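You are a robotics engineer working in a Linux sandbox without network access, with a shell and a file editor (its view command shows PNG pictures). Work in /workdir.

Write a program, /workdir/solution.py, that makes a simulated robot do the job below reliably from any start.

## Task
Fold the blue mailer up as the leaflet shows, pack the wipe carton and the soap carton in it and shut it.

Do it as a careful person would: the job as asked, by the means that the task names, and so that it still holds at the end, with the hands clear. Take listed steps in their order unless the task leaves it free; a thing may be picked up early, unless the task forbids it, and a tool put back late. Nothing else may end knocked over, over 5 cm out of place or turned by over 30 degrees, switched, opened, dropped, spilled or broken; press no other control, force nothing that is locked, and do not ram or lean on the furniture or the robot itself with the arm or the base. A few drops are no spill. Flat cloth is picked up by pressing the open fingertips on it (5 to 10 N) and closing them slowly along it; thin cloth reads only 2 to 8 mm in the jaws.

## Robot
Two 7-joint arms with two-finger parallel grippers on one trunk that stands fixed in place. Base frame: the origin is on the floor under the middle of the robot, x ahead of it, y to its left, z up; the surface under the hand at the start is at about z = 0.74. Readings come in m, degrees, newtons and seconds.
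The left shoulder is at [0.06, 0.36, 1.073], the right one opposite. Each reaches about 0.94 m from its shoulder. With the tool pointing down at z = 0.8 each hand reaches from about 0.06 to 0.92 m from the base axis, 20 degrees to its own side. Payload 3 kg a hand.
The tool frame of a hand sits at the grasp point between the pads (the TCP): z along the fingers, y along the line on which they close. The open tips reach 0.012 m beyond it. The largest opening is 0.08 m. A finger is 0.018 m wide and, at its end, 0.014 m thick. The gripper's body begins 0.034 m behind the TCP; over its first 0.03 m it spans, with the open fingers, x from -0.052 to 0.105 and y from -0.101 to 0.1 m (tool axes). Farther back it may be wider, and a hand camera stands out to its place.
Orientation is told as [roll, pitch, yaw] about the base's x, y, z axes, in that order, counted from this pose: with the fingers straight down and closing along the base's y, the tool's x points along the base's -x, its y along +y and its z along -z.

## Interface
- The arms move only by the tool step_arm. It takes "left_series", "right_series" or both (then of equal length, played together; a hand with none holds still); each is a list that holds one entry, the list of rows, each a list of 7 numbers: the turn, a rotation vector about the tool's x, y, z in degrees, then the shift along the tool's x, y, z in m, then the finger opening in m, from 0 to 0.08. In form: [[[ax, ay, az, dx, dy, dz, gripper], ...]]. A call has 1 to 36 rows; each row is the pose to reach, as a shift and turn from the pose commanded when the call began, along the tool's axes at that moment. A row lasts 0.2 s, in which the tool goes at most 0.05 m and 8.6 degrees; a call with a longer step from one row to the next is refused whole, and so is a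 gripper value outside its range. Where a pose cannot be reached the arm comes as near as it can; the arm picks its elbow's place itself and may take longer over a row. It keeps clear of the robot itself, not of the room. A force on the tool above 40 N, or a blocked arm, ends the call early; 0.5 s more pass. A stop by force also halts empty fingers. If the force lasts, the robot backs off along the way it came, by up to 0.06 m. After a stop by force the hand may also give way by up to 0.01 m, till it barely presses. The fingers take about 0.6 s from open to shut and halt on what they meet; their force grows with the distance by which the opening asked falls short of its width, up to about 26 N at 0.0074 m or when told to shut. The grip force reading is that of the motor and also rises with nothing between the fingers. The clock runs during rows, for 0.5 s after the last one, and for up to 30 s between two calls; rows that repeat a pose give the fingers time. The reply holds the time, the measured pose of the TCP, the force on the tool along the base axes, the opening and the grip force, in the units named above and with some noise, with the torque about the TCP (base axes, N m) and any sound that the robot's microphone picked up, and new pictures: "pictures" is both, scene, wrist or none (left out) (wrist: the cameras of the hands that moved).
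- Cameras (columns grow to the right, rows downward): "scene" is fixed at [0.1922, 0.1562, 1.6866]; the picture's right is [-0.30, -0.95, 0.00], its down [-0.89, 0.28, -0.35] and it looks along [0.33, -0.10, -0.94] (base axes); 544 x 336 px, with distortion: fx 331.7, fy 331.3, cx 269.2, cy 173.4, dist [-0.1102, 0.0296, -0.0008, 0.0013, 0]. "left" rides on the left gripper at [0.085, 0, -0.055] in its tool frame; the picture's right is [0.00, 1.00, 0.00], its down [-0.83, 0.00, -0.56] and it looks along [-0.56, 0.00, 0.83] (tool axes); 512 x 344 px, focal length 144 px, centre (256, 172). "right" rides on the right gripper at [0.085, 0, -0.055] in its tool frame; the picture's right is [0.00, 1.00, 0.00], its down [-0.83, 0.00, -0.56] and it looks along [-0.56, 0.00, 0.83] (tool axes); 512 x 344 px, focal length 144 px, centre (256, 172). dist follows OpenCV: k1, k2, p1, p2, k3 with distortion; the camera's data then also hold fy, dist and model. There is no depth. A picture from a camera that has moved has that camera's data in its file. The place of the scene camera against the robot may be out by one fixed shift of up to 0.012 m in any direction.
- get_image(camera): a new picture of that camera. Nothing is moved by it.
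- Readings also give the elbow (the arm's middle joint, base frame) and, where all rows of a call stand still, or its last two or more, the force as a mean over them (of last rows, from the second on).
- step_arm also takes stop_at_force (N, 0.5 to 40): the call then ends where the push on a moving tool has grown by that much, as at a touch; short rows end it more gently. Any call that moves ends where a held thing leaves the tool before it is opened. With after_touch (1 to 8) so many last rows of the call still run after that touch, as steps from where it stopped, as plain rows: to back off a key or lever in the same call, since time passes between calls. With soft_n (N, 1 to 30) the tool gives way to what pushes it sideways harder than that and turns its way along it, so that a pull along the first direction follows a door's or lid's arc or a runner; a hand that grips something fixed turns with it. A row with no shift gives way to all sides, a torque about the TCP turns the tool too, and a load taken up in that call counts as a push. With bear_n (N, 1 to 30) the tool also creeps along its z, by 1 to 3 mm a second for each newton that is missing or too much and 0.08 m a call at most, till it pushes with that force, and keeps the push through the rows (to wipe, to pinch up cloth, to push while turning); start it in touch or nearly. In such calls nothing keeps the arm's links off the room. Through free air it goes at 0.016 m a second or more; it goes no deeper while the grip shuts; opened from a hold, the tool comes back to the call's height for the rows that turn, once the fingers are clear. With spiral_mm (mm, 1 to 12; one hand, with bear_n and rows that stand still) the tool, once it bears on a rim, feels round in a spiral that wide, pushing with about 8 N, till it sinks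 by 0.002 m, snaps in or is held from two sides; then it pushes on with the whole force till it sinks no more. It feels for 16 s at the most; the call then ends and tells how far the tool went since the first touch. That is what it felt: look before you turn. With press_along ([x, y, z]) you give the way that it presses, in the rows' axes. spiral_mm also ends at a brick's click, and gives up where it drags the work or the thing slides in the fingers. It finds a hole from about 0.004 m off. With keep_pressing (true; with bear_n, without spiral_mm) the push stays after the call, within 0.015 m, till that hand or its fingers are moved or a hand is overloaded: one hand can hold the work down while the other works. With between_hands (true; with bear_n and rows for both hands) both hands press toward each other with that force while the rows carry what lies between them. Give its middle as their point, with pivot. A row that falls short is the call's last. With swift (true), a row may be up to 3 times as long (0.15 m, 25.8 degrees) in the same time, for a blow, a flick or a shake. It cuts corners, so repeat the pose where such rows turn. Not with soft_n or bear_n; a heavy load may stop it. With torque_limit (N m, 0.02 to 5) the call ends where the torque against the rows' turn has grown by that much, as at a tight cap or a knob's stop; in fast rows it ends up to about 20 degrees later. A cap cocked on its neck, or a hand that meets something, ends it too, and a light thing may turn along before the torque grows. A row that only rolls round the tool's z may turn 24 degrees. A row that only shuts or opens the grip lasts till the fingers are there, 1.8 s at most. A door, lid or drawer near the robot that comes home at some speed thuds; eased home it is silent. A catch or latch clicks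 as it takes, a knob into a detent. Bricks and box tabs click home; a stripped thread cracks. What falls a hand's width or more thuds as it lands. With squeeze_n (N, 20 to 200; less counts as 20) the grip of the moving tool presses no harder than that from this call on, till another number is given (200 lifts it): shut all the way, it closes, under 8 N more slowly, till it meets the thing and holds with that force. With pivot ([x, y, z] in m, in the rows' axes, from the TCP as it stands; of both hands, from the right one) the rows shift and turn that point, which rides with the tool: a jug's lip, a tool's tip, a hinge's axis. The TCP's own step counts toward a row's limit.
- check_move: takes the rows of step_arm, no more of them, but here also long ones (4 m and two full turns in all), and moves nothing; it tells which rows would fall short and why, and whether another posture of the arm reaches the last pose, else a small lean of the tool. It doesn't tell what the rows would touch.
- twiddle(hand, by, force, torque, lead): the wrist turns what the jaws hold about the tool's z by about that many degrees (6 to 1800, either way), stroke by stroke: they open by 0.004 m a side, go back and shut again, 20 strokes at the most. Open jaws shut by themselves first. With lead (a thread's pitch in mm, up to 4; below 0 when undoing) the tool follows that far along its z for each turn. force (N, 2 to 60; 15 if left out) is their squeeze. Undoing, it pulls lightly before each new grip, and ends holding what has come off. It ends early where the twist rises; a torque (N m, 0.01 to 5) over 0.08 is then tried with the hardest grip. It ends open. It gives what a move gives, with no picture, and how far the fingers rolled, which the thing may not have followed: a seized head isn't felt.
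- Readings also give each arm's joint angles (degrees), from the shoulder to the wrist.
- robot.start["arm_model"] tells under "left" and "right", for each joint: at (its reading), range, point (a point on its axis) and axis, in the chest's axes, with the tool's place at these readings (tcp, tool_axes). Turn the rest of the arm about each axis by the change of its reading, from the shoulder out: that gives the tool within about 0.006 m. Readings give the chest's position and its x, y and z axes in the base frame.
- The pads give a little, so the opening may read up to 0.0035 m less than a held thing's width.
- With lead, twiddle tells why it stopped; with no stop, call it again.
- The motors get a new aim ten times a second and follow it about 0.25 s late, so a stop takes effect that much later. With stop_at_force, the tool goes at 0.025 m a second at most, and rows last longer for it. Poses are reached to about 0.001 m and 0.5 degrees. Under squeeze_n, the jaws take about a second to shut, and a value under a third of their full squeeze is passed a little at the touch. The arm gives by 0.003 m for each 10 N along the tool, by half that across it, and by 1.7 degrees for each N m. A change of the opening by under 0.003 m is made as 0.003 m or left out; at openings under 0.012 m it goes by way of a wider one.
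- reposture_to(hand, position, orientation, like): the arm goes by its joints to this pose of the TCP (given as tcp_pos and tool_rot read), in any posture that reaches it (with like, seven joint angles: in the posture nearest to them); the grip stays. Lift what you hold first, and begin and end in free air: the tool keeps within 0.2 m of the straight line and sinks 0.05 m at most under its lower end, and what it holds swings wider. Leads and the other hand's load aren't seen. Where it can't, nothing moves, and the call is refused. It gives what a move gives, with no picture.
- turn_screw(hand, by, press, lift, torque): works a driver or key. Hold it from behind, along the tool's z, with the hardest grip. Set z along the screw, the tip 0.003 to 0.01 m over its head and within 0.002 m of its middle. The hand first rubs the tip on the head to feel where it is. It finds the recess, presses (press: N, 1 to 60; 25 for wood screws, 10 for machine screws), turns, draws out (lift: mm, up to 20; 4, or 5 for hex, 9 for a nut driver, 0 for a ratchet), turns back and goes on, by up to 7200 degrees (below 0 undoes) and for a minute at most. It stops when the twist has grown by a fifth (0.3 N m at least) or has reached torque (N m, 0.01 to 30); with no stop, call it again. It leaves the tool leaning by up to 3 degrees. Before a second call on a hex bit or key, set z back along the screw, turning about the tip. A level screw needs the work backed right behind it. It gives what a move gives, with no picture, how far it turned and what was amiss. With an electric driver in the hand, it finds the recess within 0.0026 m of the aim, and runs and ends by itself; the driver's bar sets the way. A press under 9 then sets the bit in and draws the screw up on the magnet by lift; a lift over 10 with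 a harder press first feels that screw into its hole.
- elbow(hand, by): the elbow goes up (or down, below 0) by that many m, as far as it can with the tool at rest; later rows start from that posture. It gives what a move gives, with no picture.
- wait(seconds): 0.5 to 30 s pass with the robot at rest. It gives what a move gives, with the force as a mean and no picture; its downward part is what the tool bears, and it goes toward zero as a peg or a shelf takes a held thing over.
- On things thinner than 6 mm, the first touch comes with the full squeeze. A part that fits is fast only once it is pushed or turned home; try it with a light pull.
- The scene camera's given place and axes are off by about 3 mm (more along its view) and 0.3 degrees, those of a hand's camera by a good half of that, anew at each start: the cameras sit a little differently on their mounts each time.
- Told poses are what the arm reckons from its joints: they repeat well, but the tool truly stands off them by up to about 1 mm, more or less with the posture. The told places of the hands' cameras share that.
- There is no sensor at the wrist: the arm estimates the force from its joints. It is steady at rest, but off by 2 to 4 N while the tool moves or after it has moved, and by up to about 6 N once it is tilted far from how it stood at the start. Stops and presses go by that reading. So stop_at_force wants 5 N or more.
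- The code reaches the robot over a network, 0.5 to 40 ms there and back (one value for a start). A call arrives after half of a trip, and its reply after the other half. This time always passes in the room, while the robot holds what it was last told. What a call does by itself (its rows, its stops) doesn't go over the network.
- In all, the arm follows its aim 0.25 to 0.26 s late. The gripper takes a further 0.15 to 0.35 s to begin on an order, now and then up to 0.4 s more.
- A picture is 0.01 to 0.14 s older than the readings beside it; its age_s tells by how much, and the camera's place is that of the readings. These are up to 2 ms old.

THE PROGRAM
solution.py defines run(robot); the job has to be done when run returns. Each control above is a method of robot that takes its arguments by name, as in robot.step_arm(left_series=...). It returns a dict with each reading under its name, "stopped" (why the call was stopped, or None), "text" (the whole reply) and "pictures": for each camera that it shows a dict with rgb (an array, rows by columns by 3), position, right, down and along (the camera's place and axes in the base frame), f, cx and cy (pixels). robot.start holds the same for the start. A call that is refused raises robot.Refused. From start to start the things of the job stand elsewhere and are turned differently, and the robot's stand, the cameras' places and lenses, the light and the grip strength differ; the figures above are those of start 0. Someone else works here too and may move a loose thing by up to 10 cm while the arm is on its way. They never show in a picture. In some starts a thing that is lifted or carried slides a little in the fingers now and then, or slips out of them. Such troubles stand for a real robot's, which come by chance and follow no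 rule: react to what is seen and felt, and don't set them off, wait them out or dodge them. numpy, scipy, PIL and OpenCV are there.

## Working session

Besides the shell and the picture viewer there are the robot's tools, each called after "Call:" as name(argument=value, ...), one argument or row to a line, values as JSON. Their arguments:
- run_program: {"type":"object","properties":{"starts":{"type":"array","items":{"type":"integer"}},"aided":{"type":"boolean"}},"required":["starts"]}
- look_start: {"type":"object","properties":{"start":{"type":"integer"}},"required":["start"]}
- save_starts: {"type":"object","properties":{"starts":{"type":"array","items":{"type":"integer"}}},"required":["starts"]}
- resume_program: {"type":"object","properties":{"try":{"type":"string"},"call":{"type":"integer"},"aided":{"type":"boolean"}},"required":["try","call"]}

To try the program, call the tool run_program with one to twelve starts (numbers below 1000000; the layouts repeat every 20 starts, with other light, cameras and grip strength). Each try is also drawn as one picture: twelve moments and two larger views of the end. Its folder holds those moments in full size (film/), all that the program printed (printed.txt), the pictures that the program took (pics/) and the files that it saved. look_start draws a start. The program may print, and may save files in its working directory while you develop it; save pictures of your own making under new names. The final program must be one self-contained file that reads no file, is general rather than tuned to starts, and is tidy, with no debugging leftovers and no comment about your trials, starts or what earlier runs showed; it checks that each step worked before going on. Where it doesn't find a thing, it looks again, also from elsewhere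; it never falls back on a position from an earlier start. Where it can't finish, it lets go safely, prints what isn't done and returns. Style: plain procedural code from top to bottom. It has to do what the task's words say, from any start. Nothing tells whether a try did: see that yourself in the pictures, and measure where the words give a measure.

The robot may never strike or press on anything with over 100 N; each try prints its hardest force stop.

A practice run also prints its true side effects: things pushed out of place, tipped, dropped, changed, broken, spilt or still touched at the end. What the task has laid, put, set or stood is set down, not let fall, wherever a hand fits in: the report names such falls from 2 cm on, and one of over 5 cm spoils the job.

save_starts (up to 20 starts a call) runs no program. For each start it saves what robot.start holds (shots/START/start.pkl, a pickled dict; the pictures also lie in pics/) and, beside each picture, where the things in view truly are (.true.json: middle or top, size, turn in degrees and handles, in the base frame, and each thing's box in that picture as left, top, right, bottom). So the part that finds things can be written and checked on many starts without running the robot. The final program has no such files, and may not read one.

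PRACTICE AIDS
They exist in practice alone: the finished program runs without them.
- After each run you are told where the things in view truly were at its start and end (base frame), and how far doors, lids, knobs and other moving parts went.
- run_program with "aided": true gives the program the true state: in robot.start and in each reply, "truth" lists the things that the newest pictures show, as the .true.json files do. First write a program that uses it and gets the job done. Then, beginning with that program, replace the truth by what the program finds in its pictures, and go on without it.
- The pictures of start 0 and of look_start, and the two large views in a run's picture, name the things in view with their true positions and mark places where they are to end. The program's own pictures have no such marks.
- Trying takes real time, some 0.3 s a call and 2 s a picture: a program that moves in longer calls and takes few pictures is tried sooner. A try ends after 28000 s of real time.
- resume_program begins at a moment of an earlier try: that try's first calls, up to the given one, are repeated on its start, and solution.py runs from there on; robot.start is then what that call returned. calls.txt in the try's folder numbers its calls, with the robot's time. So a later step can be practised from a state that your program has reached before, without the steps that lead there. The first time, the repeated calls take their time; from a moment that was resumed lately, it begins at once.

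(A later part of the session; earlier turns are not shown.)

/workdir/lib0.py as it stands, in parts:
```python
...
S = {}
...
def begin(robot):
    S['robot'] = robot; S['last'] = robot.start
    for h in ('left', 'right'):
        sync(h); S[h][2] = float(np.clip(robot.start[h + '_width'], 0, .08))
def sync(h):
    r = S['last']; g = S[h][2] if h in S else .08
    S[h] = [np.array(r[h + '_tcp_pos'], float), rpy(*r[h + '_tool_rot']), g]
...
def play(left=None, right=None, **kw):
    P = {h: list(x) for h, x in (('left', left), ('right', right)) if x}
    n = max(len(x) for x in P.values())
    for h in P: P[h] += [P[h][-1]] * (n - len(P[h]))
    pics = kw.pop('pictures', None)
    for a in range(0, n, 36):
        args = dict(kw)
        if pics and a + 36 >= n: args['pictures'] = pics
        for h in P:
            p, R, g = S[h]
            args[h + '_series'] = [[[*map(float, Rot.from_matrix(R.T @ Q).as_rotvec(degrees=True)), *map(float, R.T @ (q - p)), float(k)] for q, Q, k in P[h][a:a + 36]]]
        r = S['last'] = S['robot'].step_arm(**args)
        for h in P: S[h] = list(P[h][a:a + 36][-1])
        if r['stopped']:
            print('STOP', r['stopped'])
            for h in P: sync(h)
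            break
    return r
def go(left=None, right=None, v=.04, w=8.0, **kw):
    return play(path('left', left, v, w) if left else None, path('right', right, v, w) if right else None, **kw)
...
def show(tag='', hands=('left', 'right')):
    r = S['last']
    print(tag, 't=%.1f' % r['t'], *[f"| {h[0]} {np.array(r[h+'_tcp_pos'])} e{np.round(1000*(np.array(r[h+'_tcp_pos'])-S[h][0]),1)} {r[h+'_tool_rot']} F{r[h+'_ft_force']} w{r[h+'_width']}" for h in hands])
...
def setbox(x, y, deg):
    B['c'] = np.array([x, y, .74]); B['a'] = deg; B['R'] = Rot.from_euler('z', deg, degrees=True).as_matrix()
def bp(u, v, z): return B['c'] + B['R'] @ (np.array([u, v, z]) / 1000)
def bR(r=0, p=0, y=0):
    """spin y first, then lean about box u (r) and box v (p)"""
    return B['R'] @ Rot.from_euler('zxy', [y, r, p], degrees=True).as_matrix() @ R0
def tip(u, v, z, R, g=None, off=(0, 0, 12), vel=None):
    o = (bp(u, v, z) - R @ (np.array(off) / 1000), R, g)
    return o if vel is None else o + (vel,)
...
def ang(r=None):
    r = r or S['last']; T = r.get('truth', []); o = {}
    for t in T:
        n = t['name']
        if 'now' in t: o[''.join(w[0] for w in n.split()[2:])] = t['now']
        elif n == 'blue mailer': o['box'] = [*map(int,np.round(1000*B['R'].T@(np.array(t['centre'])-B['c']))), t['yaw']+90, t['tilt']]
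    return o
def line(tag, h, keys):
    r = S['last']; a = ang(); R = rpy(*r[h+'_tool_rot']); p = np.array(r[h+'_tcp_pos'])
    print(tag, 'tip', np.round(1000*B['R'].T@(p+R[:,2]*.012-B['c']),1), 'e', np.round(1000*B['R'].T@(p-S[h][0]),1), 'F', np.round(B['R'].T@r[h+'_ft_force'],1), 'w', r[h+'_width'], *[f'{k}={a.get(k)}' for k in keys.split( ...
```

Call:
resume_program(
  try="runs/007_start2",
  call=1,
  aided=true,
)

```text
start 2: the program ran to its end; ended at 15 s after 13 calls; force stops 2, the hardest at 40 N; side effects: mailer is still touched; picture: runs/008_start2/film.png
truly, at the start (base frame, m): blue mailer middle [0.413, 0.049, 0.741], turned -89.0 degrees; wipe carton middle [0.625, 0.256, 0.749], turned 5.0 degrees; blue mailer inside top [0.417, 0.049, 0.743], turned -89.0 degrees; soap carton middle [0.554, -0.228, 0.749], turned -51.0 degrees; blue mailer left lid wing middle [0.603, 0.166, 0.741], turned to 0.0 degrees (shut 90.0, open 0.0); blue mailer left back ear middle [0.506, 0.178, 0.741], turned to 0.0 degrees (shut 90.0, open 0.0); blue mailer left wall top middle [0.411, 0.219, 0.741], turned to 0.0 degrees (shut 90.0, open 0.0); blue mailer left inner wall middle [0.411, 0.253, 0.741], turned to 0.0 degrees (shut 90.0, open 0.0); blue mailer left outer wall middle [0.412, 0.184, 0.741], turned to 0.0 degrees (shut 90.0, open 0.0); blue mailer lid middle [0.603, 0.051, 0.741], turned to 0.0 degrees (shut 90.0, open 0.0); blue mailer back wall middle [0.509, 0.05, 0.741], turned to -0.0 degrees (shut 90.0, open 0.0); yellow t-shirt middle [0.521, 0.45, 0.772], its own corners (two of the hem, then the upper outer ends) [[0.442, 0.445, 0.741], [0.514, 0.454, 0.741], [0.57, 0.351, 0.741], [0.466, 0.526, 0.741]],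 the middle of its top edge [0.605, 0.427, 0.745], 20% lying open; blue mailer tuck flap middle [0.693, 0.052, 0.741], turned to -0.0 degrees (shut 90.0, open 0.0); blue mailer left front ear middle [0.318, 0.177, 0.741], turned to -0.0 degrees (shut 90.0, open 0.0); mailer leaflet middle [0.835, 0.014, 0.873], turned -92.0 degrees; blue mailer right lid wing middle [0.605, -0.065, 0.741], turned to 0.0 degrees (shut 90.0, open 0.0)
truly, at the end (base frame, m): blue mailer middle [0.419, 0.049, 0.741], turned -89.0 degrees; wipe carton middle [0.625, 0.256, 0.749], turned 5.0 degrees; blue mailer inside top [0.423, 0.049, 0.743], turned -89.0 degrees; soap carton middle [0.554, -0.228, 0.749], turned -51.0 degrees; blue mailer front wall middle [0.324, 0.048, 0.742], turned to 0.1 degrees (shut 90.0, open 0.0); blue mailer back wall middle [0.515, 0.051, 0.741], turned to -0.0 degrees (shut 90.0, open 0.0); blue mailer right front ear middle [0.327, -0.081, 0.742], turned to 0.0 degrees (shut 90.0, open 0.0); blue mailer left outer wall middle [0.417, 0.184, 0.742], turned to 0.0 degrees (shut 90.0, open 0.0); blue mailer right outer wall middle [0.422, -0.086, 0.741], turned to 0.0 degrees (shut 90.0, open 0.0); blue mailer right back ear middle [0.516, -0.078, 0.742], turned to 0.0 degrees (shut 90.0, open 0.0); blue mailer left front ear middle [0.323, 0.176, 0.742], turned to 0.0 degrees (shut 90.0, open 0.0); blue mailer left wall top middle [0.417, 0.219, 0.742], turned to -0.0 degrees (shut 90.0, open 0.0); blue mailer lid middle [0.609, 0.052, 0.741], turned to 0.0 degrees (shut 90.0, open 0.0); blue mailer right wall top middle [0.422, -0.121, 0.742], turned to 0.0 degrees (shut 90.0, open 0.0); blue mailer left inner wall middle [0.416, 0.253, 0.742], turned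 to -0.0 degrees (shut 90.0, open 0.0); blue mailer left lid wing middle [0.608, 0.168, 0.742], turned to 0.0 degrees (shut 90.0, open 0.0)
truly, parts that move: blue mailer left lid wing turns from 90 (shut) to 0 (open) degrees: 0 at the start, 0 to 0 on the way, 0 at the end; blue mailer left back ear turns from 90 (shut) to 0 (open) degrees: 0 at the start, 0 to 0 on the way, 0 at the end; blue mailer left wall top turns from 90 (shut) to 0 (open) degrees: 0 at the start, 0 to 0 on the way, -0 at the end; blue mailer left inner wall turns from 90 (shut) to 0 (open) degrees: 0 at the start, 0 to 0 on the way, -0 at the end; blue mailer left outer wall turns from 90 (shut) to 0 (open) degrees: 0 at the start, 0 to 0 on the way, 0 at the end; blue mailer lid turns from 90 (shut) to 0 (open) degrees: 0 at the start, 0 to 0 on the way, 0 at the end; blue mailer back wall turns from 90 (shut) to 0 (open) degrees: -0 at the start, -0 to -0 on the way, -0 at the end; blue mailer tuck flap turns from 90 (shut) to 0 (open) degrees: -0 at the start, -0 to -0 on the way, -0 at the end
 t=7.2 | l [0.4427 0.0561 0.7578] e[-0.2  0.7  6.4] [-0.1, -29.8, -89.3] F[-5.2, 3.1, 20.5] w0.0 | r [0.2726 0.0223 0.7528] e[-0.7  0.   0.8] [0.0, 0.2, 0.7] F[-0.3, -1.2, 1.0] w0.0
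STOP stopped in row 2 (right hand): the force on the tool passed its limit at 40 N (the readings are from after the stop); the commanded pose is now the measured one
u-135 tip [-139.1  -25.3    1.3] e [0. 0. 0.] F [ 0.7 -0.8  1.6] w 0.0101 fw=-0.0 box=[0, 0, 1, 1.0, 0]
STOP stopped in row 2 (right hand): the force on the tool passed its limit at 40 N (the readings are from after the stop); the commanded pose is now the measured one
u-130 tip [-139.2  -25.4    1.1] e [0. 0. 0.] F [ 0.2 -0.7  0.5] w 0.0 fw=-0.0 box=[0, 0, 1, 1.0, 0]
th3 tip [-128.9  -25.5    2. ] e [ 0.  -0.5 -0.9] F [ 0.2 -0.8  0.1] w 0.0 fw=0.1 rfe=0.0 box=[6, 0, 1, 1.0, 0]
th6 tip [-128.2  -24.9    5.7] e [ 0.5  0.1 -0.2] F [ 0.8 -0.2 -0.5] w 0.0 fw=0.1 rfe=0.0 box=[6, 0, 1, 1.0, 0]
th10 tip [-128.2  -24.9    9.2] e [-0.1  0.1 -0.5] F [ 0.4 -0.7 -0.2] w 0.0 fw=0.1 rfe=0.0 box=[6, 0, 1, 1.0, 0]
th14 tip [-127.3  -24.2   13.2] e [ 0.   0.8 -0.3] F [ 1.2 -0.5 -0.7] w 0.0 fw=0.1 rfe=0.0 box=[6, 0, 1, 1.0, 0]
th18 tip [-126.1  -24.3   16.9] e [ 0.2  0.7 -0.4] F [-0.1 -1.  -0.4] w 0.0 fw=0.1 rfe=0.0 box=[6, 0, 1, 1.0, 0]
th24 tip [-124.2  -24.5   22.4] e [-0.   0.5 -0.4] F [-0.7 -0.8  0.1] w 0.0 fw=0.1 rfe=0.0 box=[6, 0, 1, 1.0, 0]
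th30 tip [-121.1  -24.5   27.7] e [ 0.4  0.5 -0.3] F [-0.2 -0.1  1.2] w 0.0 fw=0.1 rfe=0.0 box=[6, 0, 1, 1.0, 0]
th38 tip [-117.6  -24.6   34. ] e [-0.5  0.3 -0.5] F [-0.1 -0.5 -2. ] w 0.0 fw=0.1 rfe=0.0 box=[6, 0, 1, 1.0, 0]
th45 tip [-112.7  -24.9   39.3] e [-0.1  0.1 -0.3] F [-1.  -0.2 -1.3] w 0.0 fw=0.1 rfe=0.0 box=[6, 0, 1, 1.0, 0]
```

```bash
cd /workdir; cat $(ls -d runs/*/ | tail -1)printed.txt | head -12
```

```text
 t=7.2 | l [0.4427 0.0561 0.7578] e[-0.2  0.7  6.4] [-0.1, -29.8, -89.3] F[-5.2, 3.1, 20.5] w0.0 | r [0.2726 0.0223 0.7528] e[-0.7  0.   0.8] [0.0, 0.2, 0.7] F[-0.3, -1.2, 1.0] w0.0
STOP stopped in row 2 (right hand): the force on the tool passed its limit at 40 N (the readings are from after the stop); the commanded pose is now the measured one
u-135 tip [-139.1  -25.3    1.3] e [0. 0. 0.] F [ 0.7 -0.8  1.6] w 0.0101 fw=-0.0 box=[0, 0, 1, 1.0, 0]
STOP stopped in row 2 (right hand): the force on the tool passed its limit at 40 N (the readings are from after the stop); the commanded pose is now the measured one
u-130 tip [-139.2  -25.4    1.1] e [0. 0. 0.] F [ 0.2 -0.7  0.5] w 0.0 fw=-0.0 box=[0, 0, 1, 1.0, 0]
th3 tip [-128.9  -25.5    2. ] e [ 0.  -0.5 -0.9] F [ 0.2 -0.8  0.1] w 0.0 fw=0.1 rfe=0.0 box=[6, 0, 1, 1.0, 0]
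th6 tip [-128.2  -24.9    5.7] e [ 0.5  0.1 -0.2] F [ 0.8 -0.2 -0.5] w 0.0 fw=0.1 rfe=0.0 box=[6, 0, 1, 1.0, 0]
th10 tip [-128.2  -24.9    9.2] e [-0.1  0.1 -0.5] F [ 0.4 -0.7 -0.2] w 0.0 fw=0.1 rfe=0.0 box=[6, 0, 1, 1.0, 0]
th14 tip [-127.3  -24.2   13.2] e [ 0.   0.8 -0.3] F [ 1.2 -0.5 -0.7] w 0.0 fw=0.1 rfe=0.0 box=[6, 0, 1, 1.0, 0]
th18 tip [-126.1  -24.3   16.9] e [ 0.2  0.7 -0.4] F [-0.1 -1.  -0.4] w 0.0 fw=0.1 rfe=0.0 box=[6, 0, 1, 1.0, 0]
th24 tip [-124.2  -24.5   22.4] e [-0.   0.5 -0.4] F [-0.7 -0.8  0.1] w 0.0 fw=0.1 rfe=0.0 box=[6, 0, 1, 1.0, 0]
th30 tip [-121.1  -24.5   27.7] e [ 0.4  0.5 -0.3] F [-0.2 -0.1  1.2] w 0.0 fw=0.1 rfe=0.0 box=[6, 0, 1, 1.0, 0]
```

```bash
cd /workdir; python3 - <<'E'
s=open('lib0.py').read()
s=s.replace("""            for h in P: sync(h)
""","""            for h in ('left','right'): sync(h)
""")
open('lib0.py','w').write(s)
E
cat > e1.py <<'E'
def run(robot):
    begin(robot); setbox(.413,.049,.7)
    RL=bR(-30,0,-90); RR=bR(0,0,0)
    go(left=[tip(30,0,100,RL,0)], right=[tip(-145,-150,150,RR,0)])
    go(left=[tip(30,0,12,RL,0),tip(30,0,1.5,RL,0,vel=.001)], right=[tip(-145,-25,100,RR,0),tip(-138,-25,6,RR,0),tip(-138,-25,0.5,RR,0,vel=.001)],pictures='wrist'); show()
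    for u in (-130,):
        go(right=[tip(u,-25,0.5,RR,0,vel=.001)]); line('u%d'%u,'right','fw box')
    def arc(th,r=56): t=np.radians(th); return tip(-64-r*np.cos(t)-9,-25,r*np.sin(t)+.5,RR,0,vel=.004)
    for t in (3,6,10,14,18,24,30,38,45):
        go(right=[arc(t)]); line('th%d'%t,'right','fw rfe box')
    if ang()['fw']<20: return
    for t in (50,55,60):
        go(right=[arc(t,50)]); line('th%d'%t,'right','fw rfe box')
    for t,b in ((60,30),(90,45),(105,50),(120,60),(135,70)):
        go(right=[arc(a,48)[:3] for a in range(b,t+1,5)]); line('th%d'%t,'right','fw rfe box')
        go(right=[arc(a,48)[:3] for a in range(t,b-1,-10)]); line('back','right','fw rfe box')
    for k in range(2):
        S['last']=robot.wait(seconds=5); line('wait','right','fw rfe box')
E
cat lib0.py e1.py > solution.py
```

```text
(no output)
```

Call:
resume_program(
  try="runs/007_start2",
  call=1,
  aided=true,
)

```text
start 2: the program ran to its end; ended at 17 s after 12 calls; force stops 1, the hardest at 40 N; side effects: mailer is still touched; picture: runs/009_start2/film.png
truly, at the start (base frame, m): blue mailer middle [0.413, 0.049, 0.741], turned -89.0 degrees; wipe carton middle [0.625, 0.256, 0.749], turned 5.0 degrees; blue mailer inside top [0.417, 0.049, 0.743], turned -89.0 degrees; soap carton middle [0.554, -0.228, 0.749], turned -51.0 degrees; blue mailer left lid wing middle [0.603, 0.166, 0.741], turned to 0.0 degrees (shut 90.0, open 0.0); blue mailer left back ear middle [0.506, 0.178, 0.741], turned to 0.0 degrees (shut 90.0, open 0.0); blue mailer left wall top middle [0.411, 0.219, 0.741], turned to 0.0 degrees (shut 90.0, open 0.0); blue mailer left inner wall middle [0.411, 0.253, 0.741], turned to 0.0 degrees (shut 90.0, open 0.0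); blue mailer left outer wall middle [0.412, 0.184, 0.741], turned to 0.0 degrees (shut 90.0, open 0.0); blue mailer lid middle [0.603, 0.051, 0.741], turned to 0.0 degrees (shut 90.0, open 0.0); blue mailer back wall middle [0.509, 0.05, 0.741], turned to -0.0 degrees (shut 90.0, open 0.0); yellow t-shirt middle [0.521, 0.45, 0.772], its own corners (two of the hem, then the upper outer ends) [[0.442, 0.445, 0.741], [0.514, 0.454, 0.741], [0.57, 0.351, 0.741], [0.466, 0.526, 0.741]], the middle of its top edge [0.605, 0.427, 0.745], 20% lying open; blue mailer tuck flap middle [0.693, 0.052, 0.741], turned to -0.0 degrees (shut 90.0, open 0.0); blue mailer left front ear middle [0.318, 0.177, 0.741], turned to -0.0 degrees (shut 90.0, open 0.0); mailer leaflet middle [0.835, 0.014, 0.873], turned -92.0 degrees; blue mailer right lid wing middle [0.605, -0.065, 0.741], turned to 0.0 degrees (shut 90.0, open 0.0)
truly, at the end (base frame, m): blue mailer middle [0.419, 0.049, 0.741], turned -89.0 degrees; wipe carton middle [0.625, 0.256, 0.749], turned 5.0 degrees; blue mailer inside top [0.423, 0.049, 0.743], turned -89.0 degrees; soap carton middle [0.554, -0.228, 0.749], turned -51.0 degrees; blue mailer front wall middle [0.324, 0.047, 0.742], turned to 0.3 degrees (shut 90.0, open 0.0); blue mailer back wall middle [0.515, 0.051, 0.741], turned to 0.0 degrees (shut 90.0, open 0.0); blue mailer right front ear middle [0.327, -0.081, 0.742], turned to 0.0 degrees (shut 90.0, open 0.0); blue mailer left outer wall middle [0.416, 0.184, 0.742], turned to 0.0 degrees (shut 90.0, open 0.0); blue mailer right outer wall middle [0.422, -0.086, 0.742], turned to 0.0 degrees (shut 90.0, open 0.0); blue mailer right back ear middle [0.516, -0.078, 0.742], turned to 0.0 degrees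 (shut 90.0, open 0.0); blue mailer left front ear middle [0.322, 0.176, 0.742], turned to 0.0 degrees (shut 90.0, open 0.0); blue mailer lid middle [0.608, 0.053, 0.741], turned to -0.0 degrees (shut 90.0, open 0.0); blue mailer left wall top middle [0.415, 0.219, 0.742], turned to -0.0 degrees (shut 90.0, open 0.0); blue mailer right wall top middle [0.422, -0.121, 0.742], turned to -0.0 degrees (shut 90.0, open 0.0); blue mailer left lid wing middle [0.607, 0.169, 0.742], turned to 0.0 degrees (shut 90.0, open 0.0); blue mailer left inner wall middle [0.415, 0.253, 0.742], turned to -0.0 degrees (shut 90.0, open 0.0)
truly, parts that move: blue mailer left lid wing turns from 90 (shut) to 0 (open) degrees: 0 at the start, 0 to 0 on the way, 0 at the end; blue mailer left back ear turns from 90 (shut) to 0 (open) degrees: 0 at the start, 0 to 0 on the way, 0 at the end; blue mailer left wall top turns from 90 (shut) to 0 (open) degrees: 0 at the start, 0 to 0 on the way, -0 at the end; blue mailer left inner wall turns from 90 (shut) to 0 (open) degrees: 0 at the start, 0 to 0 on the way, -0 at the end; blue mailer left outer wall turns from 90 (shut) to 0 (open) degrees: 0 at the start, 0 to 0 on the way, 0 at the end; blue mailer lid turns from 90 (shut) to 0 (open) degrees: 0 at the start, 0 to 0 on the way, -0 at the end; blue mailer back wall turns from 90 (shut) to 0 (open) degrees: -0 at the start, -0 to -0 on the way, 0 at the end; blue mailer tuck flap turns from 90 (shut) to 0 (open) degrees: -0 at the start, -0 to -0 on the way, -0 at the end
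 t=7.0 | l [0.4428 0.0556 0.7579] e[-0.1  0.2  6. ] [-0.2, -29.8, -89.3] F[-4.7, 3.8, 18.3] w0.0 | r [0.275  0.0223 0.7532] e[-0.3 -0.   0.7] [0.0, 0.2, 0.7] F[0.8, -0.5, 0.6] w0.0
STOP stopped in row 8 (left hand): the force on the tool passed its limit at 40 N (the readings are from after the stop); the commanded pose is now the measured one
u-130 tip [-133.3  -26.1    0.9] e [0. 0. 0.] F [-0.5 -0.7  0.9] w 0.0 fw=0.0 box=[2, 0, 1, 1.0, 0]
th3 tip [-129.5  -24.6    3.3] e [-0.5  0.4 -0.1] F [ 0.9 -0.5 -0.5] w 0.0 fw=0.3 rfe=0.0 box=[6, 0, 1, 1.0, 0]
th6 tip [-129.2  -24.7    6.5] e [-0.4  0.3  0.1] F [ 0.5 -0.7 -0.8] w 0.0 fw=0.3 rfe=0.0 box=[6, 0, 1, 1.0, 0]
th10 tip [-128.6  -24.6   10. ] e [-0.4  0.5 -0.2] F [ 1.  -0.6 -1.6] w 0.0 fw=0.3 rfe=0.0 box=[6, 0, 1, 1.0, 0]
th14 tip [-128.   -24.2   14.3] e [-0.6  0.9  0.3] F [-0.1  0.3 -0.4] w 0.0 fw=0.3 rfe=0.0 box=[6, 0, 1, 1.0, 0]
th18 tip [-126.8  -24.9   17.7] e [-0.5  0.1 -0.1] F [-0.1 -1.  -0.8] w 0.0 fw=0.3 rfe=0.0 box=[6, 0, 1, 1.0, 0]
th24 tip [-124.5  -24.3   23. ] e [-0.2  0.7 -0.3] F [ 0.2 -0.4 -0.4] w 0.0 fw=0.3 rfe=0.0 box=[6, 0, 1, 1.0, 0]
th30 tip [-122.1  -25.3   28.2] e [-0.5 -0.3 -0.3] F [-0.1 -0.5 -1.5] w 0.0 fw=0.3 rfe=0.0 box=[6, 0, 1, 1.0, 0]
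th38 tip [-117.9  -24.9   34.3] e [-0.7  0.1 -0.7] F [-1.5  0.  -0.7] w 0.0 fw=0.3 rfe=0.0 box=[6, 0, 1, 1.0, 0]
th45 tip [-113.2  -24.8   40.3] e [-0.5  0.2  0.2] F [-0.6 -1.1  0. ] w 0.0 fw=0.3 rfe=0.0 box=[6, 0, 1, 1.0, 0]
```

```bash
cd /workdir; cat $(ls -d runs/*/ | tail -1)printed.txt | head -10
```

```text
 t=7.0 | l [0.4428 0.0556 0.7579] e[-0.1  0.2  6. ] [-0.2, -29.8, -89.3] F[-4.7, 3.8, 18.3] w0.0 | r [0.275  0.0223 0.7532] e[-0.3 -0.   0.7] [0.0, 0.2, 0.7] F[0.8, -0.5, 0.6] w0.0
STOP stopped in row 8 (left hand): the force on the tool passed its limit at 40 N (the readings are from after the stop); the commanded pose is now the measured one
u-130 tip [-133.3  -26.1    0.9] e [0. 0. 0.] F [-0.5 -0.7  0.9] w 0.0 fw=0.0 box=[2, 0, 1, 1.0, 0]
th3 tip [-129.5  -24.6    3.3] e [-0.5  0.4 -0.1] F [ 0.9 -0.5 -0.5] w 0.0 fw=0.3 rfe=0.0 box=[6, 0, 1, 1.0, 0]
th6 tip [-129.2  -24.7    6.5] e [-0.4  0.3  0.1] F [ 0.5 -0.7 -0.8] w 0.0 fw=0.3 rfe=0.0 box=[6, 0, 1, 1.0, 0]
th10 tip [-128.6  -24.6   10. ] e [-0.4  0.5 -0.2] F [ 1.  -0.6 -1.6] w 0.0 fw=0.3 rfe=0.0 box=[6, 0, 1, 1.0, 0]
th14 tip [-128.   -24.2   14.3] e [-0.6  0.9  0.3] F [-0.1  0.3 -0.4] w 0.0 fw=0.3 rfe=0.0 box=[6, 0, 1, 1.0, 0]
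th18 tip [-126.8  -24.9   17.7] e [-0.5  0.1 -0.1] F [-0.1 -1.  -0.8] w 0.0 fw=0.3 rfe=0.0 box=[6, 0, 1, 1.0, 0]
th24 tip [-124.5  -24.3   23. ] e [-0.2  0.7 -0.3] F [ 0.2 -0.4 -0.4] w 0.0 fw=0.3 rfe=0.0 box=[6, 0, 1, 1.0, 0]
th30 tip [-122.1  -25.3   28.2] e [-0.5 -0.3 -0.3] F [-0.1 -0.5 -1.5] w 0.0 fw=0.3 rfe=0.0 box=[6, 0, 1, 1.0, 0]
```

```bash
cd /workdir; cat > e1.py <<'E'
def run(robot):
    begin(robot); setbox(.413,.049,.7)
    RR=bR(0,0,0)
    go(right=[tip(-145,-25,100,RR,.015),tip(-140,-25,6,RR,.015),tip(-140,-25,0.8,RR,vel=.001)],pictures='wrist')
    for name,RL,g,z0 in (('open80 tilt',bR(0,-25,0),.08,7.2),('open15 tilt',bR(0,-25,0),.015,7.2),('open15 flat',bR(0,0,-90),.015,3.5),('open80 flat',bR(0,0,-180),.08,3.5)):
        b=ang()['box']; c=bp(b[0],b[1],0); setbox(c[0],c[1],b[3]); RR=bR()
        go(left=[tip(45,-10,z0+3,RL,g)]*4+[tip(45,-10,z0-5,RL,g,vel=.001)], right=[tip(-138,-25,0.8,RR,vel=.001)]); show(name)
        r=go(right=[tip(-130,-25,0.8,RR,vel=.001)]); line('push','right','fw box'); show(name,['left'])
        def arc(th,r=56): t=np.radians(th); return tip(-64-r*np.cos(t)-9,-25,r*np.sin(t)+.8,RR,vel=.004)
        if not r['stopped']:
            for t in (3,6,10,14,18,24,30,38,45):
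                r=go(right=[arc(t)]); line('th%d'%t,'right','fw rfe box')
                if r['stopped'] or (t>8 and ang()['fw']<2): break
            else: break
        go(left=[tip(45,-10,30,RL,g)],right=[tip(-142,-25,8,RR),tip(-142,-25,3,RR,vel=.002)])
    if ang()['fw']<20: return
    for t in (50,55,60):
        go(right=[arc(t,50)]); line('th%d'%t,'right','fw rfe box')
    for t,b in ((60,30),(90,45),(105,50),(120,60),(135,70)):
        go(right=[arc(a,48)[:3] for a in range(b,t+1,5)]); line('th%d'%t,'right','fw rfe box')
        go(right=[arc(a,48)[:3] for a in range(t,b-1,-10)]); line('back','right','fw rfe box')
    for k in range(2):
        S['last']=robot.wait(seconds=5); line('wait','right','fw rfe box')
E
cat lib0.py e1.py > solution.py
```

```text
(no output)
```

Call:
resume_program(
  try="runs/007_start2",
  call=1,
  aided=true,
)

```text
start 2: the program ran to its end; ended at 32 s after 22 calls; force stops 1, the hardest at 40 N; side effects: none; picture: runs/010_start2/film.png
truly, at the start (base frame, m): blue mailer middle [0.413, 0.049, 0.741], turned -89.0 degrees; wipe carton middle [0.625, 0.256, 0.749], turned 5.0 degrees; blue mailer inside top [0.417, 0.049, 0.743], turned -89.0 degrees; soap carton middle [0.554, -0.228, 0.749], turned -51.0 degrees; blue mailer left lid wing middle [0.603, 0.166, 0.741], turned to 0.0 degrees (shut 90.0, open 0.0); blue mailer left back ear middle [0.506, 0.178, 0.741], turned to 0.0 degrees (shut 90.0, open 0.0); blue mailer left wall top middle [0.411, 0.219, 0.741], turned to 0.0 degrees (shut 90.0, open 0.0); blue mailer left inner wall middle [0.411, 0.253, 0.741], turned to 0.0 degrees (shut 90.0, open 0.0); blue mailer left outer wall middle [0.412, 0.184, 0.741], turned to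 0.0 degrees (shut 90.0, open 0.0); blue mailer lid middle [0.603, 0.051, 0.741], turned to 0.0 degrees (shut 90.0, open 0.0); blue mailer back wall middle [0.509, 0.05, 0.741], turned to -0.0 degrees (shut 90.0, open 0.0); yellow t-shirt middle [0.521, 0.45, 0.772], its own corners (two of the hem, then the upper outer ends) [[0.442, 0.445, 0.741], [0.514, 0.454, 0.741], [0.57, 0.351, 0.741], [0.466, 0.526, 0.741]], the middle of its top edge [0.605, 0.427, 0.745], 20% lying open; blue mailer tuck flap middle [0.693, 0.052, 0.741], turned to -0.0 degrees (shut 90.0, open 0.0); blue mailer left front ear middle [0.318, 0.177, 0.741], turned to -0.0 degrees (shut 90.0, open 0.0); mailer leaflet middle [0.835, 0.014, 0.873], turned -92.0 degrees; blue mailer right lid wing middle [0.605, -0.065, 0.741], turned to 0.0 degrees (shut 90.0, open 0.0)
truly, at the end (base frame, m): blue mailer middle [0.413, 0.049, 0.742], turned -89.0 degrees; wipe carton middle [0.625, 0.256, 0.749], turned 5.0 degrees; blue mailer inside top [0.417, 0.049, 0.743], turned -89.0 degrees; soap carton middle [0.554, -0.228, 0.749], turned -51.0 degrees; blue mailer front wall middle [0.318, 0.048, 0.741], turned to 0.0 degrees (shut 90.0, open 0.0); blue mailer back wall middle [0.509, 0.05, 0.741], turned to -0.0 degrees (shut 90.0, open 0.0); blue mailer right front ear middle [0.32, -0.08, 0.741], turned to 0.0 degrees (shut 90.0, open 0.0); blue mailer right outer wall middle [0.414, -0.086, 0.742], turned to 0.0 degrees (shut 90.0, open 0.0); blue mailer right back ear middle [0.509, -0.079, 0.742], turned to 0.0 degrees (shut 90.0, open 0.0); blue mailer left outer wall middle [0.412, 0.184, 0.742], turned to 0.0 degrees (shut 90.0, open 0.0); blue mailer left back ear middle [0.506, 0.179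, 0.742], turned to 0.0 degrees (shut 90.0, open 0.0); blue mailer lid middle [0.603, 0.051, 0.741], turned to 0.0 degrees (shut 90.0, open 0.0); blue mailer left front ear middle [0.318, 0.177, 0.742], turned to 0.0 degrees (shut 90.0, open 0.0); blue mailer right wall top middle [0.415, -0.121, 0.742], turned to -0.0 degrees (shut 90.0, open 0.0); blue mailer left wall top middle [0.411, 0.219, 0.742], turned to -0.0 degrees (shut 90.0, open 0.0); blue mailer right lid wing middle [0.605, -0.065, 0.741], turned to 0.0 degrees (shut 90.0, open 0.0)
truly, parts that move: blue mailer left lid wing turns from 90 (shut) to 0 (open) degrees: 0 at the start, 0 to 0 on the way, 0 at the end; blue mailer left back ear turns from 90 (shut) to 0 (open) degrees: 0 at the start, 0 to 0 on the way, 0 at the end; blue mailer left wall top turns from 90 (shut) to 0 (open) degrees: 0 at the start, 0 to 0 on the way, -0 at the end; blue mailer left inner wall turns from 90 (shut) to 0 (open) degrees: 0 at the start, 0 to 0 on the way, 0 at the end; blue mailer left outer wall turns from 90 (shut) to 0 (open) degrees: 0 at the start, 0 to 0 on the way, 0 at the end; blue mailer lid turns from 90 (shut) to 0 (open) degrees: 0 at the start, 0 to 0 on the way, 0 at the end; blue mailer back wall turns from 90 (shut) to 0 (open) degrees: -0 at the start, -0 to -0 on the way, -0 at the end; blue mailer tuck flap turns from 90 (shut) to 0 (open) degrees: -0 at the start, -0 to -0 on the way, -0 at the end
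7773] e[-1.9  2.6 24.2] [-0.4, -25.7, -15.1] F[-0.2, 0.0, -0.1] w0.0798
th3 tip [-137.7  -25.     1.1] e [-8.7 -0.  -2.6] F [ 0.8 -1.7 -1.1] w 0.015 fw=0.0 rfe=-0.0 box=[0, 0, 1, 1.0, 0]
th6 tip [-137.5  -25.1    4.2] e [-8.8 -0.1 -2.5] F [ 0.6 -0.5 -0.1] w 0.015 fw=0.0 rfe=-0.0 box=[0, 0, 1, 1.0, 0]
th10 tip [-137.8  -25.     4.2] e [-9.6  0.  -6.3] F [ 1.7 -0.6 -0.7] w 0.015 fw=0.0 rfe=-0.0 box=[0, 0, 1, 1.0, 0]
open15 tilt t=16.5 | l [0.4509 0.0425 0.7771] e[-2.2  2.8 24. ] [-0.6, -25.8, -14.9] F[-0.5, -0.1, 0.3] w0.015 | r [0.2626 0.0205 0.7528] e[-12.9  -1.1   0. ] [0.0, 0.0, 0.8] F[-10.1, -6.5, 19.9] w0.015
STOP stopped in row 1 (right hand): the force on the tool passed its limit at 40 N (the readings are from after the stop); the commanded pose is now the measured one
push tip [-149.5  -25.3    1. ] e [0. 0. 0.] F [-0.9 -1.   0.7] w 0.015 fw=0.0 box=[0, 0, 1, 1.0, 0]
open15 tilt t=17.5 | l [0.451  0.0427 0.7769] e[0. 0. 0.] [-0.6, -25.8, -14.9] F[-0.6, 0.4, -0.5] w0.015
open15 flat t=20.9 | l [0.4537 0.042  0.757 ] e[-4.5  2.2  6.5] [3.4, -3.6, -89.8] F[0.5, 0.1, 0.8] w0.015 | r [0.2743 0.0215 0.7569] e[-1.2 -0.1  4.1] [0.2, -0.1, 1.1] F[0.4, -0.6, -0.8] w0.015
push tip [-130.7  -24.     5.2] e [-0.7  1.   4.4] F [ 0.6 -0.9  0.9] w 0.015 fw=0.0 box=[0, 0, 2, 1.0, 0]
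open15 flat t=23.1 | l [0.454  0.0423 0.757 ] e[-4.2  2.5  6.5] [3.4, -3.6, -89.6] F[0.6, 0.3, 0.4] w0.015
th3 tip [-129.4  -24.6    8.4] e [-0.5  0.4  4.7] F [-0.1 -1.4 -0.3] w 0.015 fw=0.0 rfe=-0.0 box=[0, 0, 2, 1.0, 0]
th6 tip [-129.3  -24.6   10.9] e [-0.7  0.4  4.2] F [-0.  -1.2 -0.7] w 0.015 fw=0.0 rfe=-0.0 box=[0, 0, 2, 1.0, 0]
th10 tip [-129.4  -24.8   14.6] e [-1.3  0.2  4.1] F [-0.1 -1.1 -0.7] w 0.015 fw=0.0 rfe=0.0 box=[0, 0, 2, 1.0, 0]
open80 flat t=27.5 | l [0.4504 0.0447 0.7743] e[-7.8  4.9 23.8] [4.9, -3.8, -97.1] F[-0.7, 0.6, -0.2] w0.08 | r [0.2721 0.0221 0.7636] e[-3.4  0.5 10.8] [0.2, -0.1, 1.1] F[0.9, -1.0, 1.5] w0.015
push tip [-133.2  -25.1   11.7] e [-3.3 -0.2 10.9] F [ 0.4 -0.5  0.9] w 0.015 fw=0.0 box=[0, 0, 2, 1.0, 0]
open80 flat t=29.6 | l [0.4504 0.0447 0.7743] e[-7.8  4.9 23.8] [4.9, -3.8, -97.0] F[-0.7, 0.7, -0.2] w0.08
th3 tip [-132.4  -24.5   14.3] e [-3.5  0.5 10.6] F [ 0.7 -0.5  0.1] w 0.015 fw=0.0 rfe=0.0 box=[0, 0, 2, 1.0, 0]
th6 tip [-132.2  -24.6   17.9] e [-3.6  0.4 11.2] F [ 0.6 -0.2 -0.5] w 0.015 fw=0.0 rfe=0.0 box=[0, 0, 2, 1.0, 0]
th10 tip [-131.5  -24.2   20.8] e [-3.4  0.8 10.3] F [-0.3 -0.3 -0.3] w 0.015 fw=0.0 rfe=0.0 box=[0, 0, 2, 1.0, 0]
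```

```bash
cd /workdir; python3 - <<'E'
s=open('lib0.py').read()
s=s.replace("""        if r['stopped']:
""","""        extra = [l for l in r['text'].splitlines() if not l.startswith(('t:', 'left_', 'right_', 'chest', 'left joints', 'right joints', 'pictures'))]
        if extra and not r['stopped']: print('TEXT', extra, [k for k in r if not k.startswith(('left', 'right'))])
        if r['stopped']:
""")
open('lib0.py','w').write(s)
s=open('e1.py').read()
s=s.replace("(('open80 tilt',bR(0,-25,0),.08,7.2),('open15 tilt',bR(0,-25,0),.015,7.2),('open15 flat',bR(0,0,-90),.015,3.5),('open80 flat',bR(0,0,-180),.08,3.5))","(('open60 tilt',bR(-30,0,-90),.06,7.5),('open15 tilt',bR(-30,0,-90),.015,7.5),('open15 flat',bR(0,0,-90),.015,3.5),('open80 flat',bR(0,0,-90),.06,3.5))").replace('tip(45,-10','tip(30,0')
open('e1.py','w').write(s)
E
cat lib0.py e1.py > solution.py
```

```text
(no output)
```

Call:
resume_program(
  try="runs/007_start2",
  call=1,
  aided=true,
)

```text
start 2: the program ran to its end; ended at 35 s after 16 calls; force stops 3, the hardest at 40 N; side effects: none; picture: runs/011_start2/film.png
truly, at the start (base frame, m): blue mailer middle [0.413, 0.049, 0.741], turned -89.0 degrees; wipe carton middle [0.625, 0.256, 0.749], turned 5.0 degrees; blue mailer inside top [0.417, 0.049, 0.743], turned -89.0 degrees; soap carton middle [0.554, -0.228, 0.749], turned -51.0 degrees; blue mailer left lid wing middle [0.603, 0.166, 0.741], turned to 0.0 degrees (shut 90.0, open 0.0); blue mailer left back ear middle [0.506, 0.178, 0.741], turned to 0.0 degrees (shut 90.0, open 0.0); blue mailer left wall top middle [0.411, 0.219, 0.741], turned to 0.0 degrees (shut 90.0, open 0.0); blue mailer left inner wall middle [0.411, 0.253, 0.741], turned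 to 0.0 degrees (shut 90.0, open 0.0); blue mailer left outer wall middle [0.412, 0.184, 0.741], turned to 0.0 degrees (shut 90.0, open 0.0); blue mailer lid middle [0.603, 0.051, 0.741], turned to 0.0 degrees (shut 90.0, open 0.0); blue mailer back wall middle [0.509, 0.05, 0.741], turned to -0.0 degrees (shut 90.0, open 0.0); yellow t-shirt middle [0.521, 0.45, 0.772], its own corners (two of the hem, then the upper outer ends) [[0.442, 0.445, 0.741], [0.514, 0.454, 0.741], [0.57, 0.351, 0.741], [0.466, 0.526, 0.741]], the middle of its top edge [0.605, 0.427, 0.745], 20% lying open; blue mailer tuck flap middle [0.693, 0.052, 0.741], turned to -0.0 degrees (shut 90.0, open 0.0); blue mailer left front ear middle [0.318, 0.177, 0.741], turned to -0.0 degrees (shut 90.0, open 0.0); mailer leaflet middle [0.835, 0.014, 0.873], turned -92.0 degrees; blue mailer right lid wing middle [0.605, -0.065, 0.741], turned to 0.0 degrees (shut 90.0, open 0.0)
truly, at the end (base frame, m): blue mailer middle [0.418, 0.049, 0.741], turned -89.0 degrees; wipe carton middle [0.625, 0.256, 0.749], turned 5.0 degrees; blue mailer inside top [0.422, 0.049, 0.743], turned -89.0 degrees; soap carton middle [0.554, -0.228, 0.749], turned -51.0 degrees; blue mailer front wall middle [0.322, 0.047, 0.742], turned to 0.0 degrees (shut 90.0, open 0.0); blue mailer back wall middle [0.513, 0.051, 0.742], turned to 0.0 degrees (shut 90.0, open 0.0); blue mailer right front ear middle [0.326, -0.082, 0.742], turned to 0.0 degrees (shut 90.0, open 0.0); blue mailer right outer wall middle [0.421, -0.086, 0.742], turned to 0.1 degrees (shut 90.0, open 0.0); blue mailer left outer wall middle [0.414, 0.184, 0.742], turned to 0.0 degrees (shut 90.0, open 0.0); blue mailer right back ear middle [0.515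, -0.077, 0.742], turned to 0.0 degrees (shut 90.0, open 0.0); blue mailer left back ear middle [0.509, 0.18, 0.742], turned to 0.0 degrees (shut 90.0, open 0.0); blue mailer left front ear middle [0.32, 0.176, 0.742], turned to 0.0 degrees (shut 90.0, open 0.0); blue mailer lid middle [0.607, 0.054, 0.742], turned to -0.0 degrees (shut 90.0, open 0.0); blue mailer right wall top middle [0.422, -0.121, 0.742], turned to -0.0 degrees (shut 90.0, open 0.0); blue mailer left wall top middle [0.414, 0.219, 0.742], turned to -0.0 degrees (shut 90.0, open 0.0); blue mailer right lid wing middle [0.611, -0.062, 0.742], turned to 0.0 degrees (shut 90.0, open 0.0)
truly, parts that move: blue mailer left lid wing turns from 90 (shut) to 0 (open) degrees: 0 at the start, 0 to 0 on the way, 0 at the end; blue mailer left back ear turns from 90 (shut) to 0 (open) degrees: 0 at the start, 0 to 0 on the way, 0 at the end; blue mailer left wall top turns from 90 (shut) to 0 (open) degrees: 0 at the start, 0 to 0 on the way, -0 at the end; blue mailer left inner wall turns from 90 (shut) to 0 (open) degrees: 0 at the start, 0 to 0 on the way, 0 at the end; blue mailer left outer wall turns from 90 (shut) to 0 (open) degrees: 0 at the start, 0 to 0.1 on the way, 0 at the end; blue mailer lid turns from 90 (shut) to 0 (open) degrees: 0 at the start, 0 to 0 on the way, -0 at the end; blue mailer back wall turns from 90 (shut) to 0 (open) degrees: -0 at the start, -0 to -0 on the way, 0 at the end; blue mailer tuck flap turns from 90 (shut) to 0 (open) degrees: -0 at the start, -0 to -0 on the way, -0 at the end
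0, 1.1, -1.1] w0.0146 | r [0.2781 0.0214 0.7535] e[-2.4 -0.3  0.7] [0.0, 0.0, 1.0] F[0.6, 0.1, 0.7] w0.015
TEXT ['right hand out of reach, approached as far as the arm can: row 6 (row 6: the arm would meet the other arm; short by 0.004 m and 0.0 degrees)', 'stops so far: 2, the hardest at 40 N'] ['stopped', 'text', 't', 'chest position', 'chest axes', 'stops so far', 'truth', 'pictures']
push tip [-138.7  -24.9    1.5] e [-8.7  0.1  0.7] F [-0.7 -1.4  0. ] w 0.015 fw=0.0 box=[0, 0, 1, 1.0, 0]
open15 flat t=25.0 | l [0.4478 0.0498 0.7603] e[-0.2  0.2  9.8] [0.0, -3.5, -89.4] F[-1.6, 0.7, -1.1] w0.0146
TEXT ['stops so far: 2, the hardest at 40 N'] ['stopped', 'text', 't', 'chest position', 'chest axes', 'stops so far', 'truth', 'pictures']
th3 tip [-137.4  -25.4    4.8] e [-8.4 -0.4  1.1] F [ 0.1 -1.7 -0.2] w 0.015 fw=0.0 rfe=0.0 box=[0, 0, 1, 1.0, 0]
TEXT ['stops so far: 2, the hardest at 40 N'] ['stopped', 'text', 't', 'chest position', 'chest axes', 'stops so far', 'truth', 'pictures']
th6 tip [-137.3  -24.4    7.5] e [-8.7  0.6  0.8] F [ 0.6 -0.7 -1.3] w 0.015 fw=0.0 rfe=0.0 box=[0, 0, 1, 1.0, 0]
TEXT ['right hand out of reach, approached as far as the arm can: row 1 (row 1: the arm would meet the other arm; short by 0.004 m and 0.0 degrees)', 'stops so far: 2, the hardest at 40 N'] ['stopped', 'text', 't', 'chest position', 'chest axes', 'stops so far', 'truth', 'pictures']
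th10 tip [-137.3  -24.4    7.4] e [-9.2  0.6 -3.1] F [ 0.6 -0.7 -1.2] w 0.015 fw=0.0 rfe=0.0 box=[0, 0, 1, 1.0, 0]
TEXT ['stops so far: 2, the hardest at 40 N'] ['stopped', 'text', 't', 'chest position', 'chest axes', 'stops so far', 'truth', 'pictures']
TEXT ['stops so far: 2, the hardest at 40 N'] ['stopped', 'text', 't', 'chest position', 'chest axes', 'stops so far', 'truth', 'pictures']
open80 flat t=32.0 | l [0.4473 0.0498 0.7601] e[-0.7  0.2  9.6] [0.1, -3.2, -89.5] F[0.2, 1.6, 1.1] w0.06 | r [0.2696 0.0227 0.7528] e[-10.9   1.    0. ] [0.1, 0.0, 1.3] F[-5.9, -0.9, 8.1] w0.015
STOP stopped in row 6 (right hand): the force on the tool passed its limit at 40 N (the readings are from after the stop); the commanded pose is now the measured one
push tip [-144.   -24.8    0.8] e [0. 0. 0.] F [-0.9 -1.4  0.1] w 0.0148 fw=0.0 box=[0, 0, 1, 1.0, 0]
open80 flat t=33.6 | l [0.4475 0.0497 0.7601] e[0. 0. 0.] [0.1, -3.2, -89.5] F[-0.5, 1.6, 0.2] w0.06
TEXT ['stops so far: 3, the hardest at 40 N'] ['stopped', 'text', 't', 'chest position', 'chest axes', 'stops so far', 'truth', 'pictures']
```

```bash
cd /workdir; cat $(ls -d runs/*/ | tail -1)printed.txt | head -10
```

```text
open60 tilt t=9.4 | l [0.4426 0.0558 0.758 ] e[-0.3  0.3  5.1] [0.0, -30.0, -89.2] F[-3.4, 3.0, 15.2] w0.0602 | r [0.2755 0.0214 0.7531] e[ 0.  -0.2  0.3] [-0.1, 0.1, 0.7] F[0.7, -0.3, 0.7] w0.015
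STOP stopped in row 8 (left hand): the force on the tool passed its limit at 40 N (the readings are from after the stop); the commanded pose is now the measured one
push tip [-133.5  -25.8    1.1] e [0. 0. 0.] F [1.1 0.4 0.3] w 0.015 fw=0.0 box=[3, 0, 1, 1.0, 0]
open60 tilt t=11.7 | l [0.4432 0.0565 0.7585] e[0. 0. 0.] [0.0, -30.0, -89.1] F[-0.7, 1.9, -0.3] w0.0604
TEXT ['stops so far: 1, the hardest at 40 N'] ['stopped', 'text', 't', 'chest position', 'chest axes', 'stops so far', 'truth', 'pictures']
TEXT ['stops so far: 1, the hardest at 40 N'] ['stopped', 'text', 't', 'chest position', 'chest axes', 'stops so far', 'truth', 'pictures']
open15 tilt t=15.9 | l [0.4461 0.0551 0.758 ] e[ 0.2 -0.5  5.1] [0.0, -30.1, -89.2] F[-4.3, 5.0, 17.3] w0.0144 | r [0.2778 0.022  0.7528] e[-0.7  0.4  0. ] [0.0, -0.1, 0.9] F[0.8, -1.3, 0.2] w0.015
STOP stopped in row 8 (left hand): the force on the tool passed its limit at 40 N (the readings are from after the stop); the commanded pose is now the measured one
push tip [-135.   -25.     0.8] e [0. 0. 0.] F [0.7 0.1 0.1] w 0.015 fw=0.0 box=[2, 0, 1, 1.0, 0]
open15 tilt t=17.9 | l [0.4466 0.0555 0.7583] e[0. 0. 0.] [-0.1, -30.1, -89.1] F[-1.5, 3.6, -0.9] w0.0146
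```

```bash
cd /workdir; python3 - <<'E'
s=open('lib0.py').read()
s=s.replace("'right joints', 'pictures'))]","'right joints', 'pictures', 'stops so'))]")
s=s.replace("print('TEXT', extra, [k for k in r if not k.startswith(('left', 'right'))])","""print('TEXT', extra)
        for h in P:
            if h + ' hand out of reach' in r['text']: sync(h)""")
open('lib0.py','w').write(s)
E
cat > e1.py <<'E'
def run(robot):
    begin(robot); setbox(.413,.049,.7)
    RR=bR(0,0,0); RL=bR(-30,0,-90); g=.06; z0=6.5
    go(right=[tip(-145,-25,100,RR,0),tip(-138,-25,6,RR)],left=[tip(20,-10,z0+3,RL,g)],pictures='wrist')
    for dz,pu in ((3,3),(4,4),(5,5)):
        b=ang()['box']; c=bp(b[0],b[1],0); setbox(c[0],c[1],b[3]); RR=bR()
        go(left=[tip(20,-10,z0+3,RL,g),tip(20,-10,z0,RL,g,vel=.001),tip(19,-10,z0-dz,RL,g,vel=.001)], right=[tip(-136,-25,0.8,RR,vel=.001)]); show(dz)
        r=go(right=[tip(-134+pu,-25,0.8,RR,vel=.001)],left=[tip(19-pu,-10,z0-dz-1,RL,g,vel=.001)]); line('push','right','fw box'); show('',['left'])
        def arc(th,r=61-pu): t=np.radians(th); return tip(-64-r*np.cos(t)-9,-25,r*np.sin(t)+.8,RR,vel=.004)
        if not r['stopped']:
            for t in (3,6,10,14,18,24,30,38,45):
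                r=go(right=[arc(t)]); line('th%d'%t,'right','fw rfe box')
                if r['stopped'] or (t>8 and ang()['fw']<2): break
            else: break
        go(left=[tip(20,-10,15,RL,g)],right=[tip(-142,-25,8,RR),tip(-142,-25,3,RR,vel=.002)])
    if ang()['fw']<20: return
    for t in (50,55,60):
        go(right=[arc(t,50)]); line('th%d'%t,'right','fw rfe box')
    for t,b in ((60,30),(90,45),(105,50),(120,60),(135,70)):
        go(right=[arc(a,48)[:3] for a in range(b,t+1,5)]); line('th%d'%t,'right','fw rfe box')
        go(right=[arc(a,48)[:3] for a in range(t,b-1,-10)]); line('back','right','fw rfe box')
    for k in range(2):
        S['last']=robot.wait(seconds=5); line('wait','right','fw rfe box')
E
cat lib0.py e1.py > solution.py
```

```text
(no output)
```

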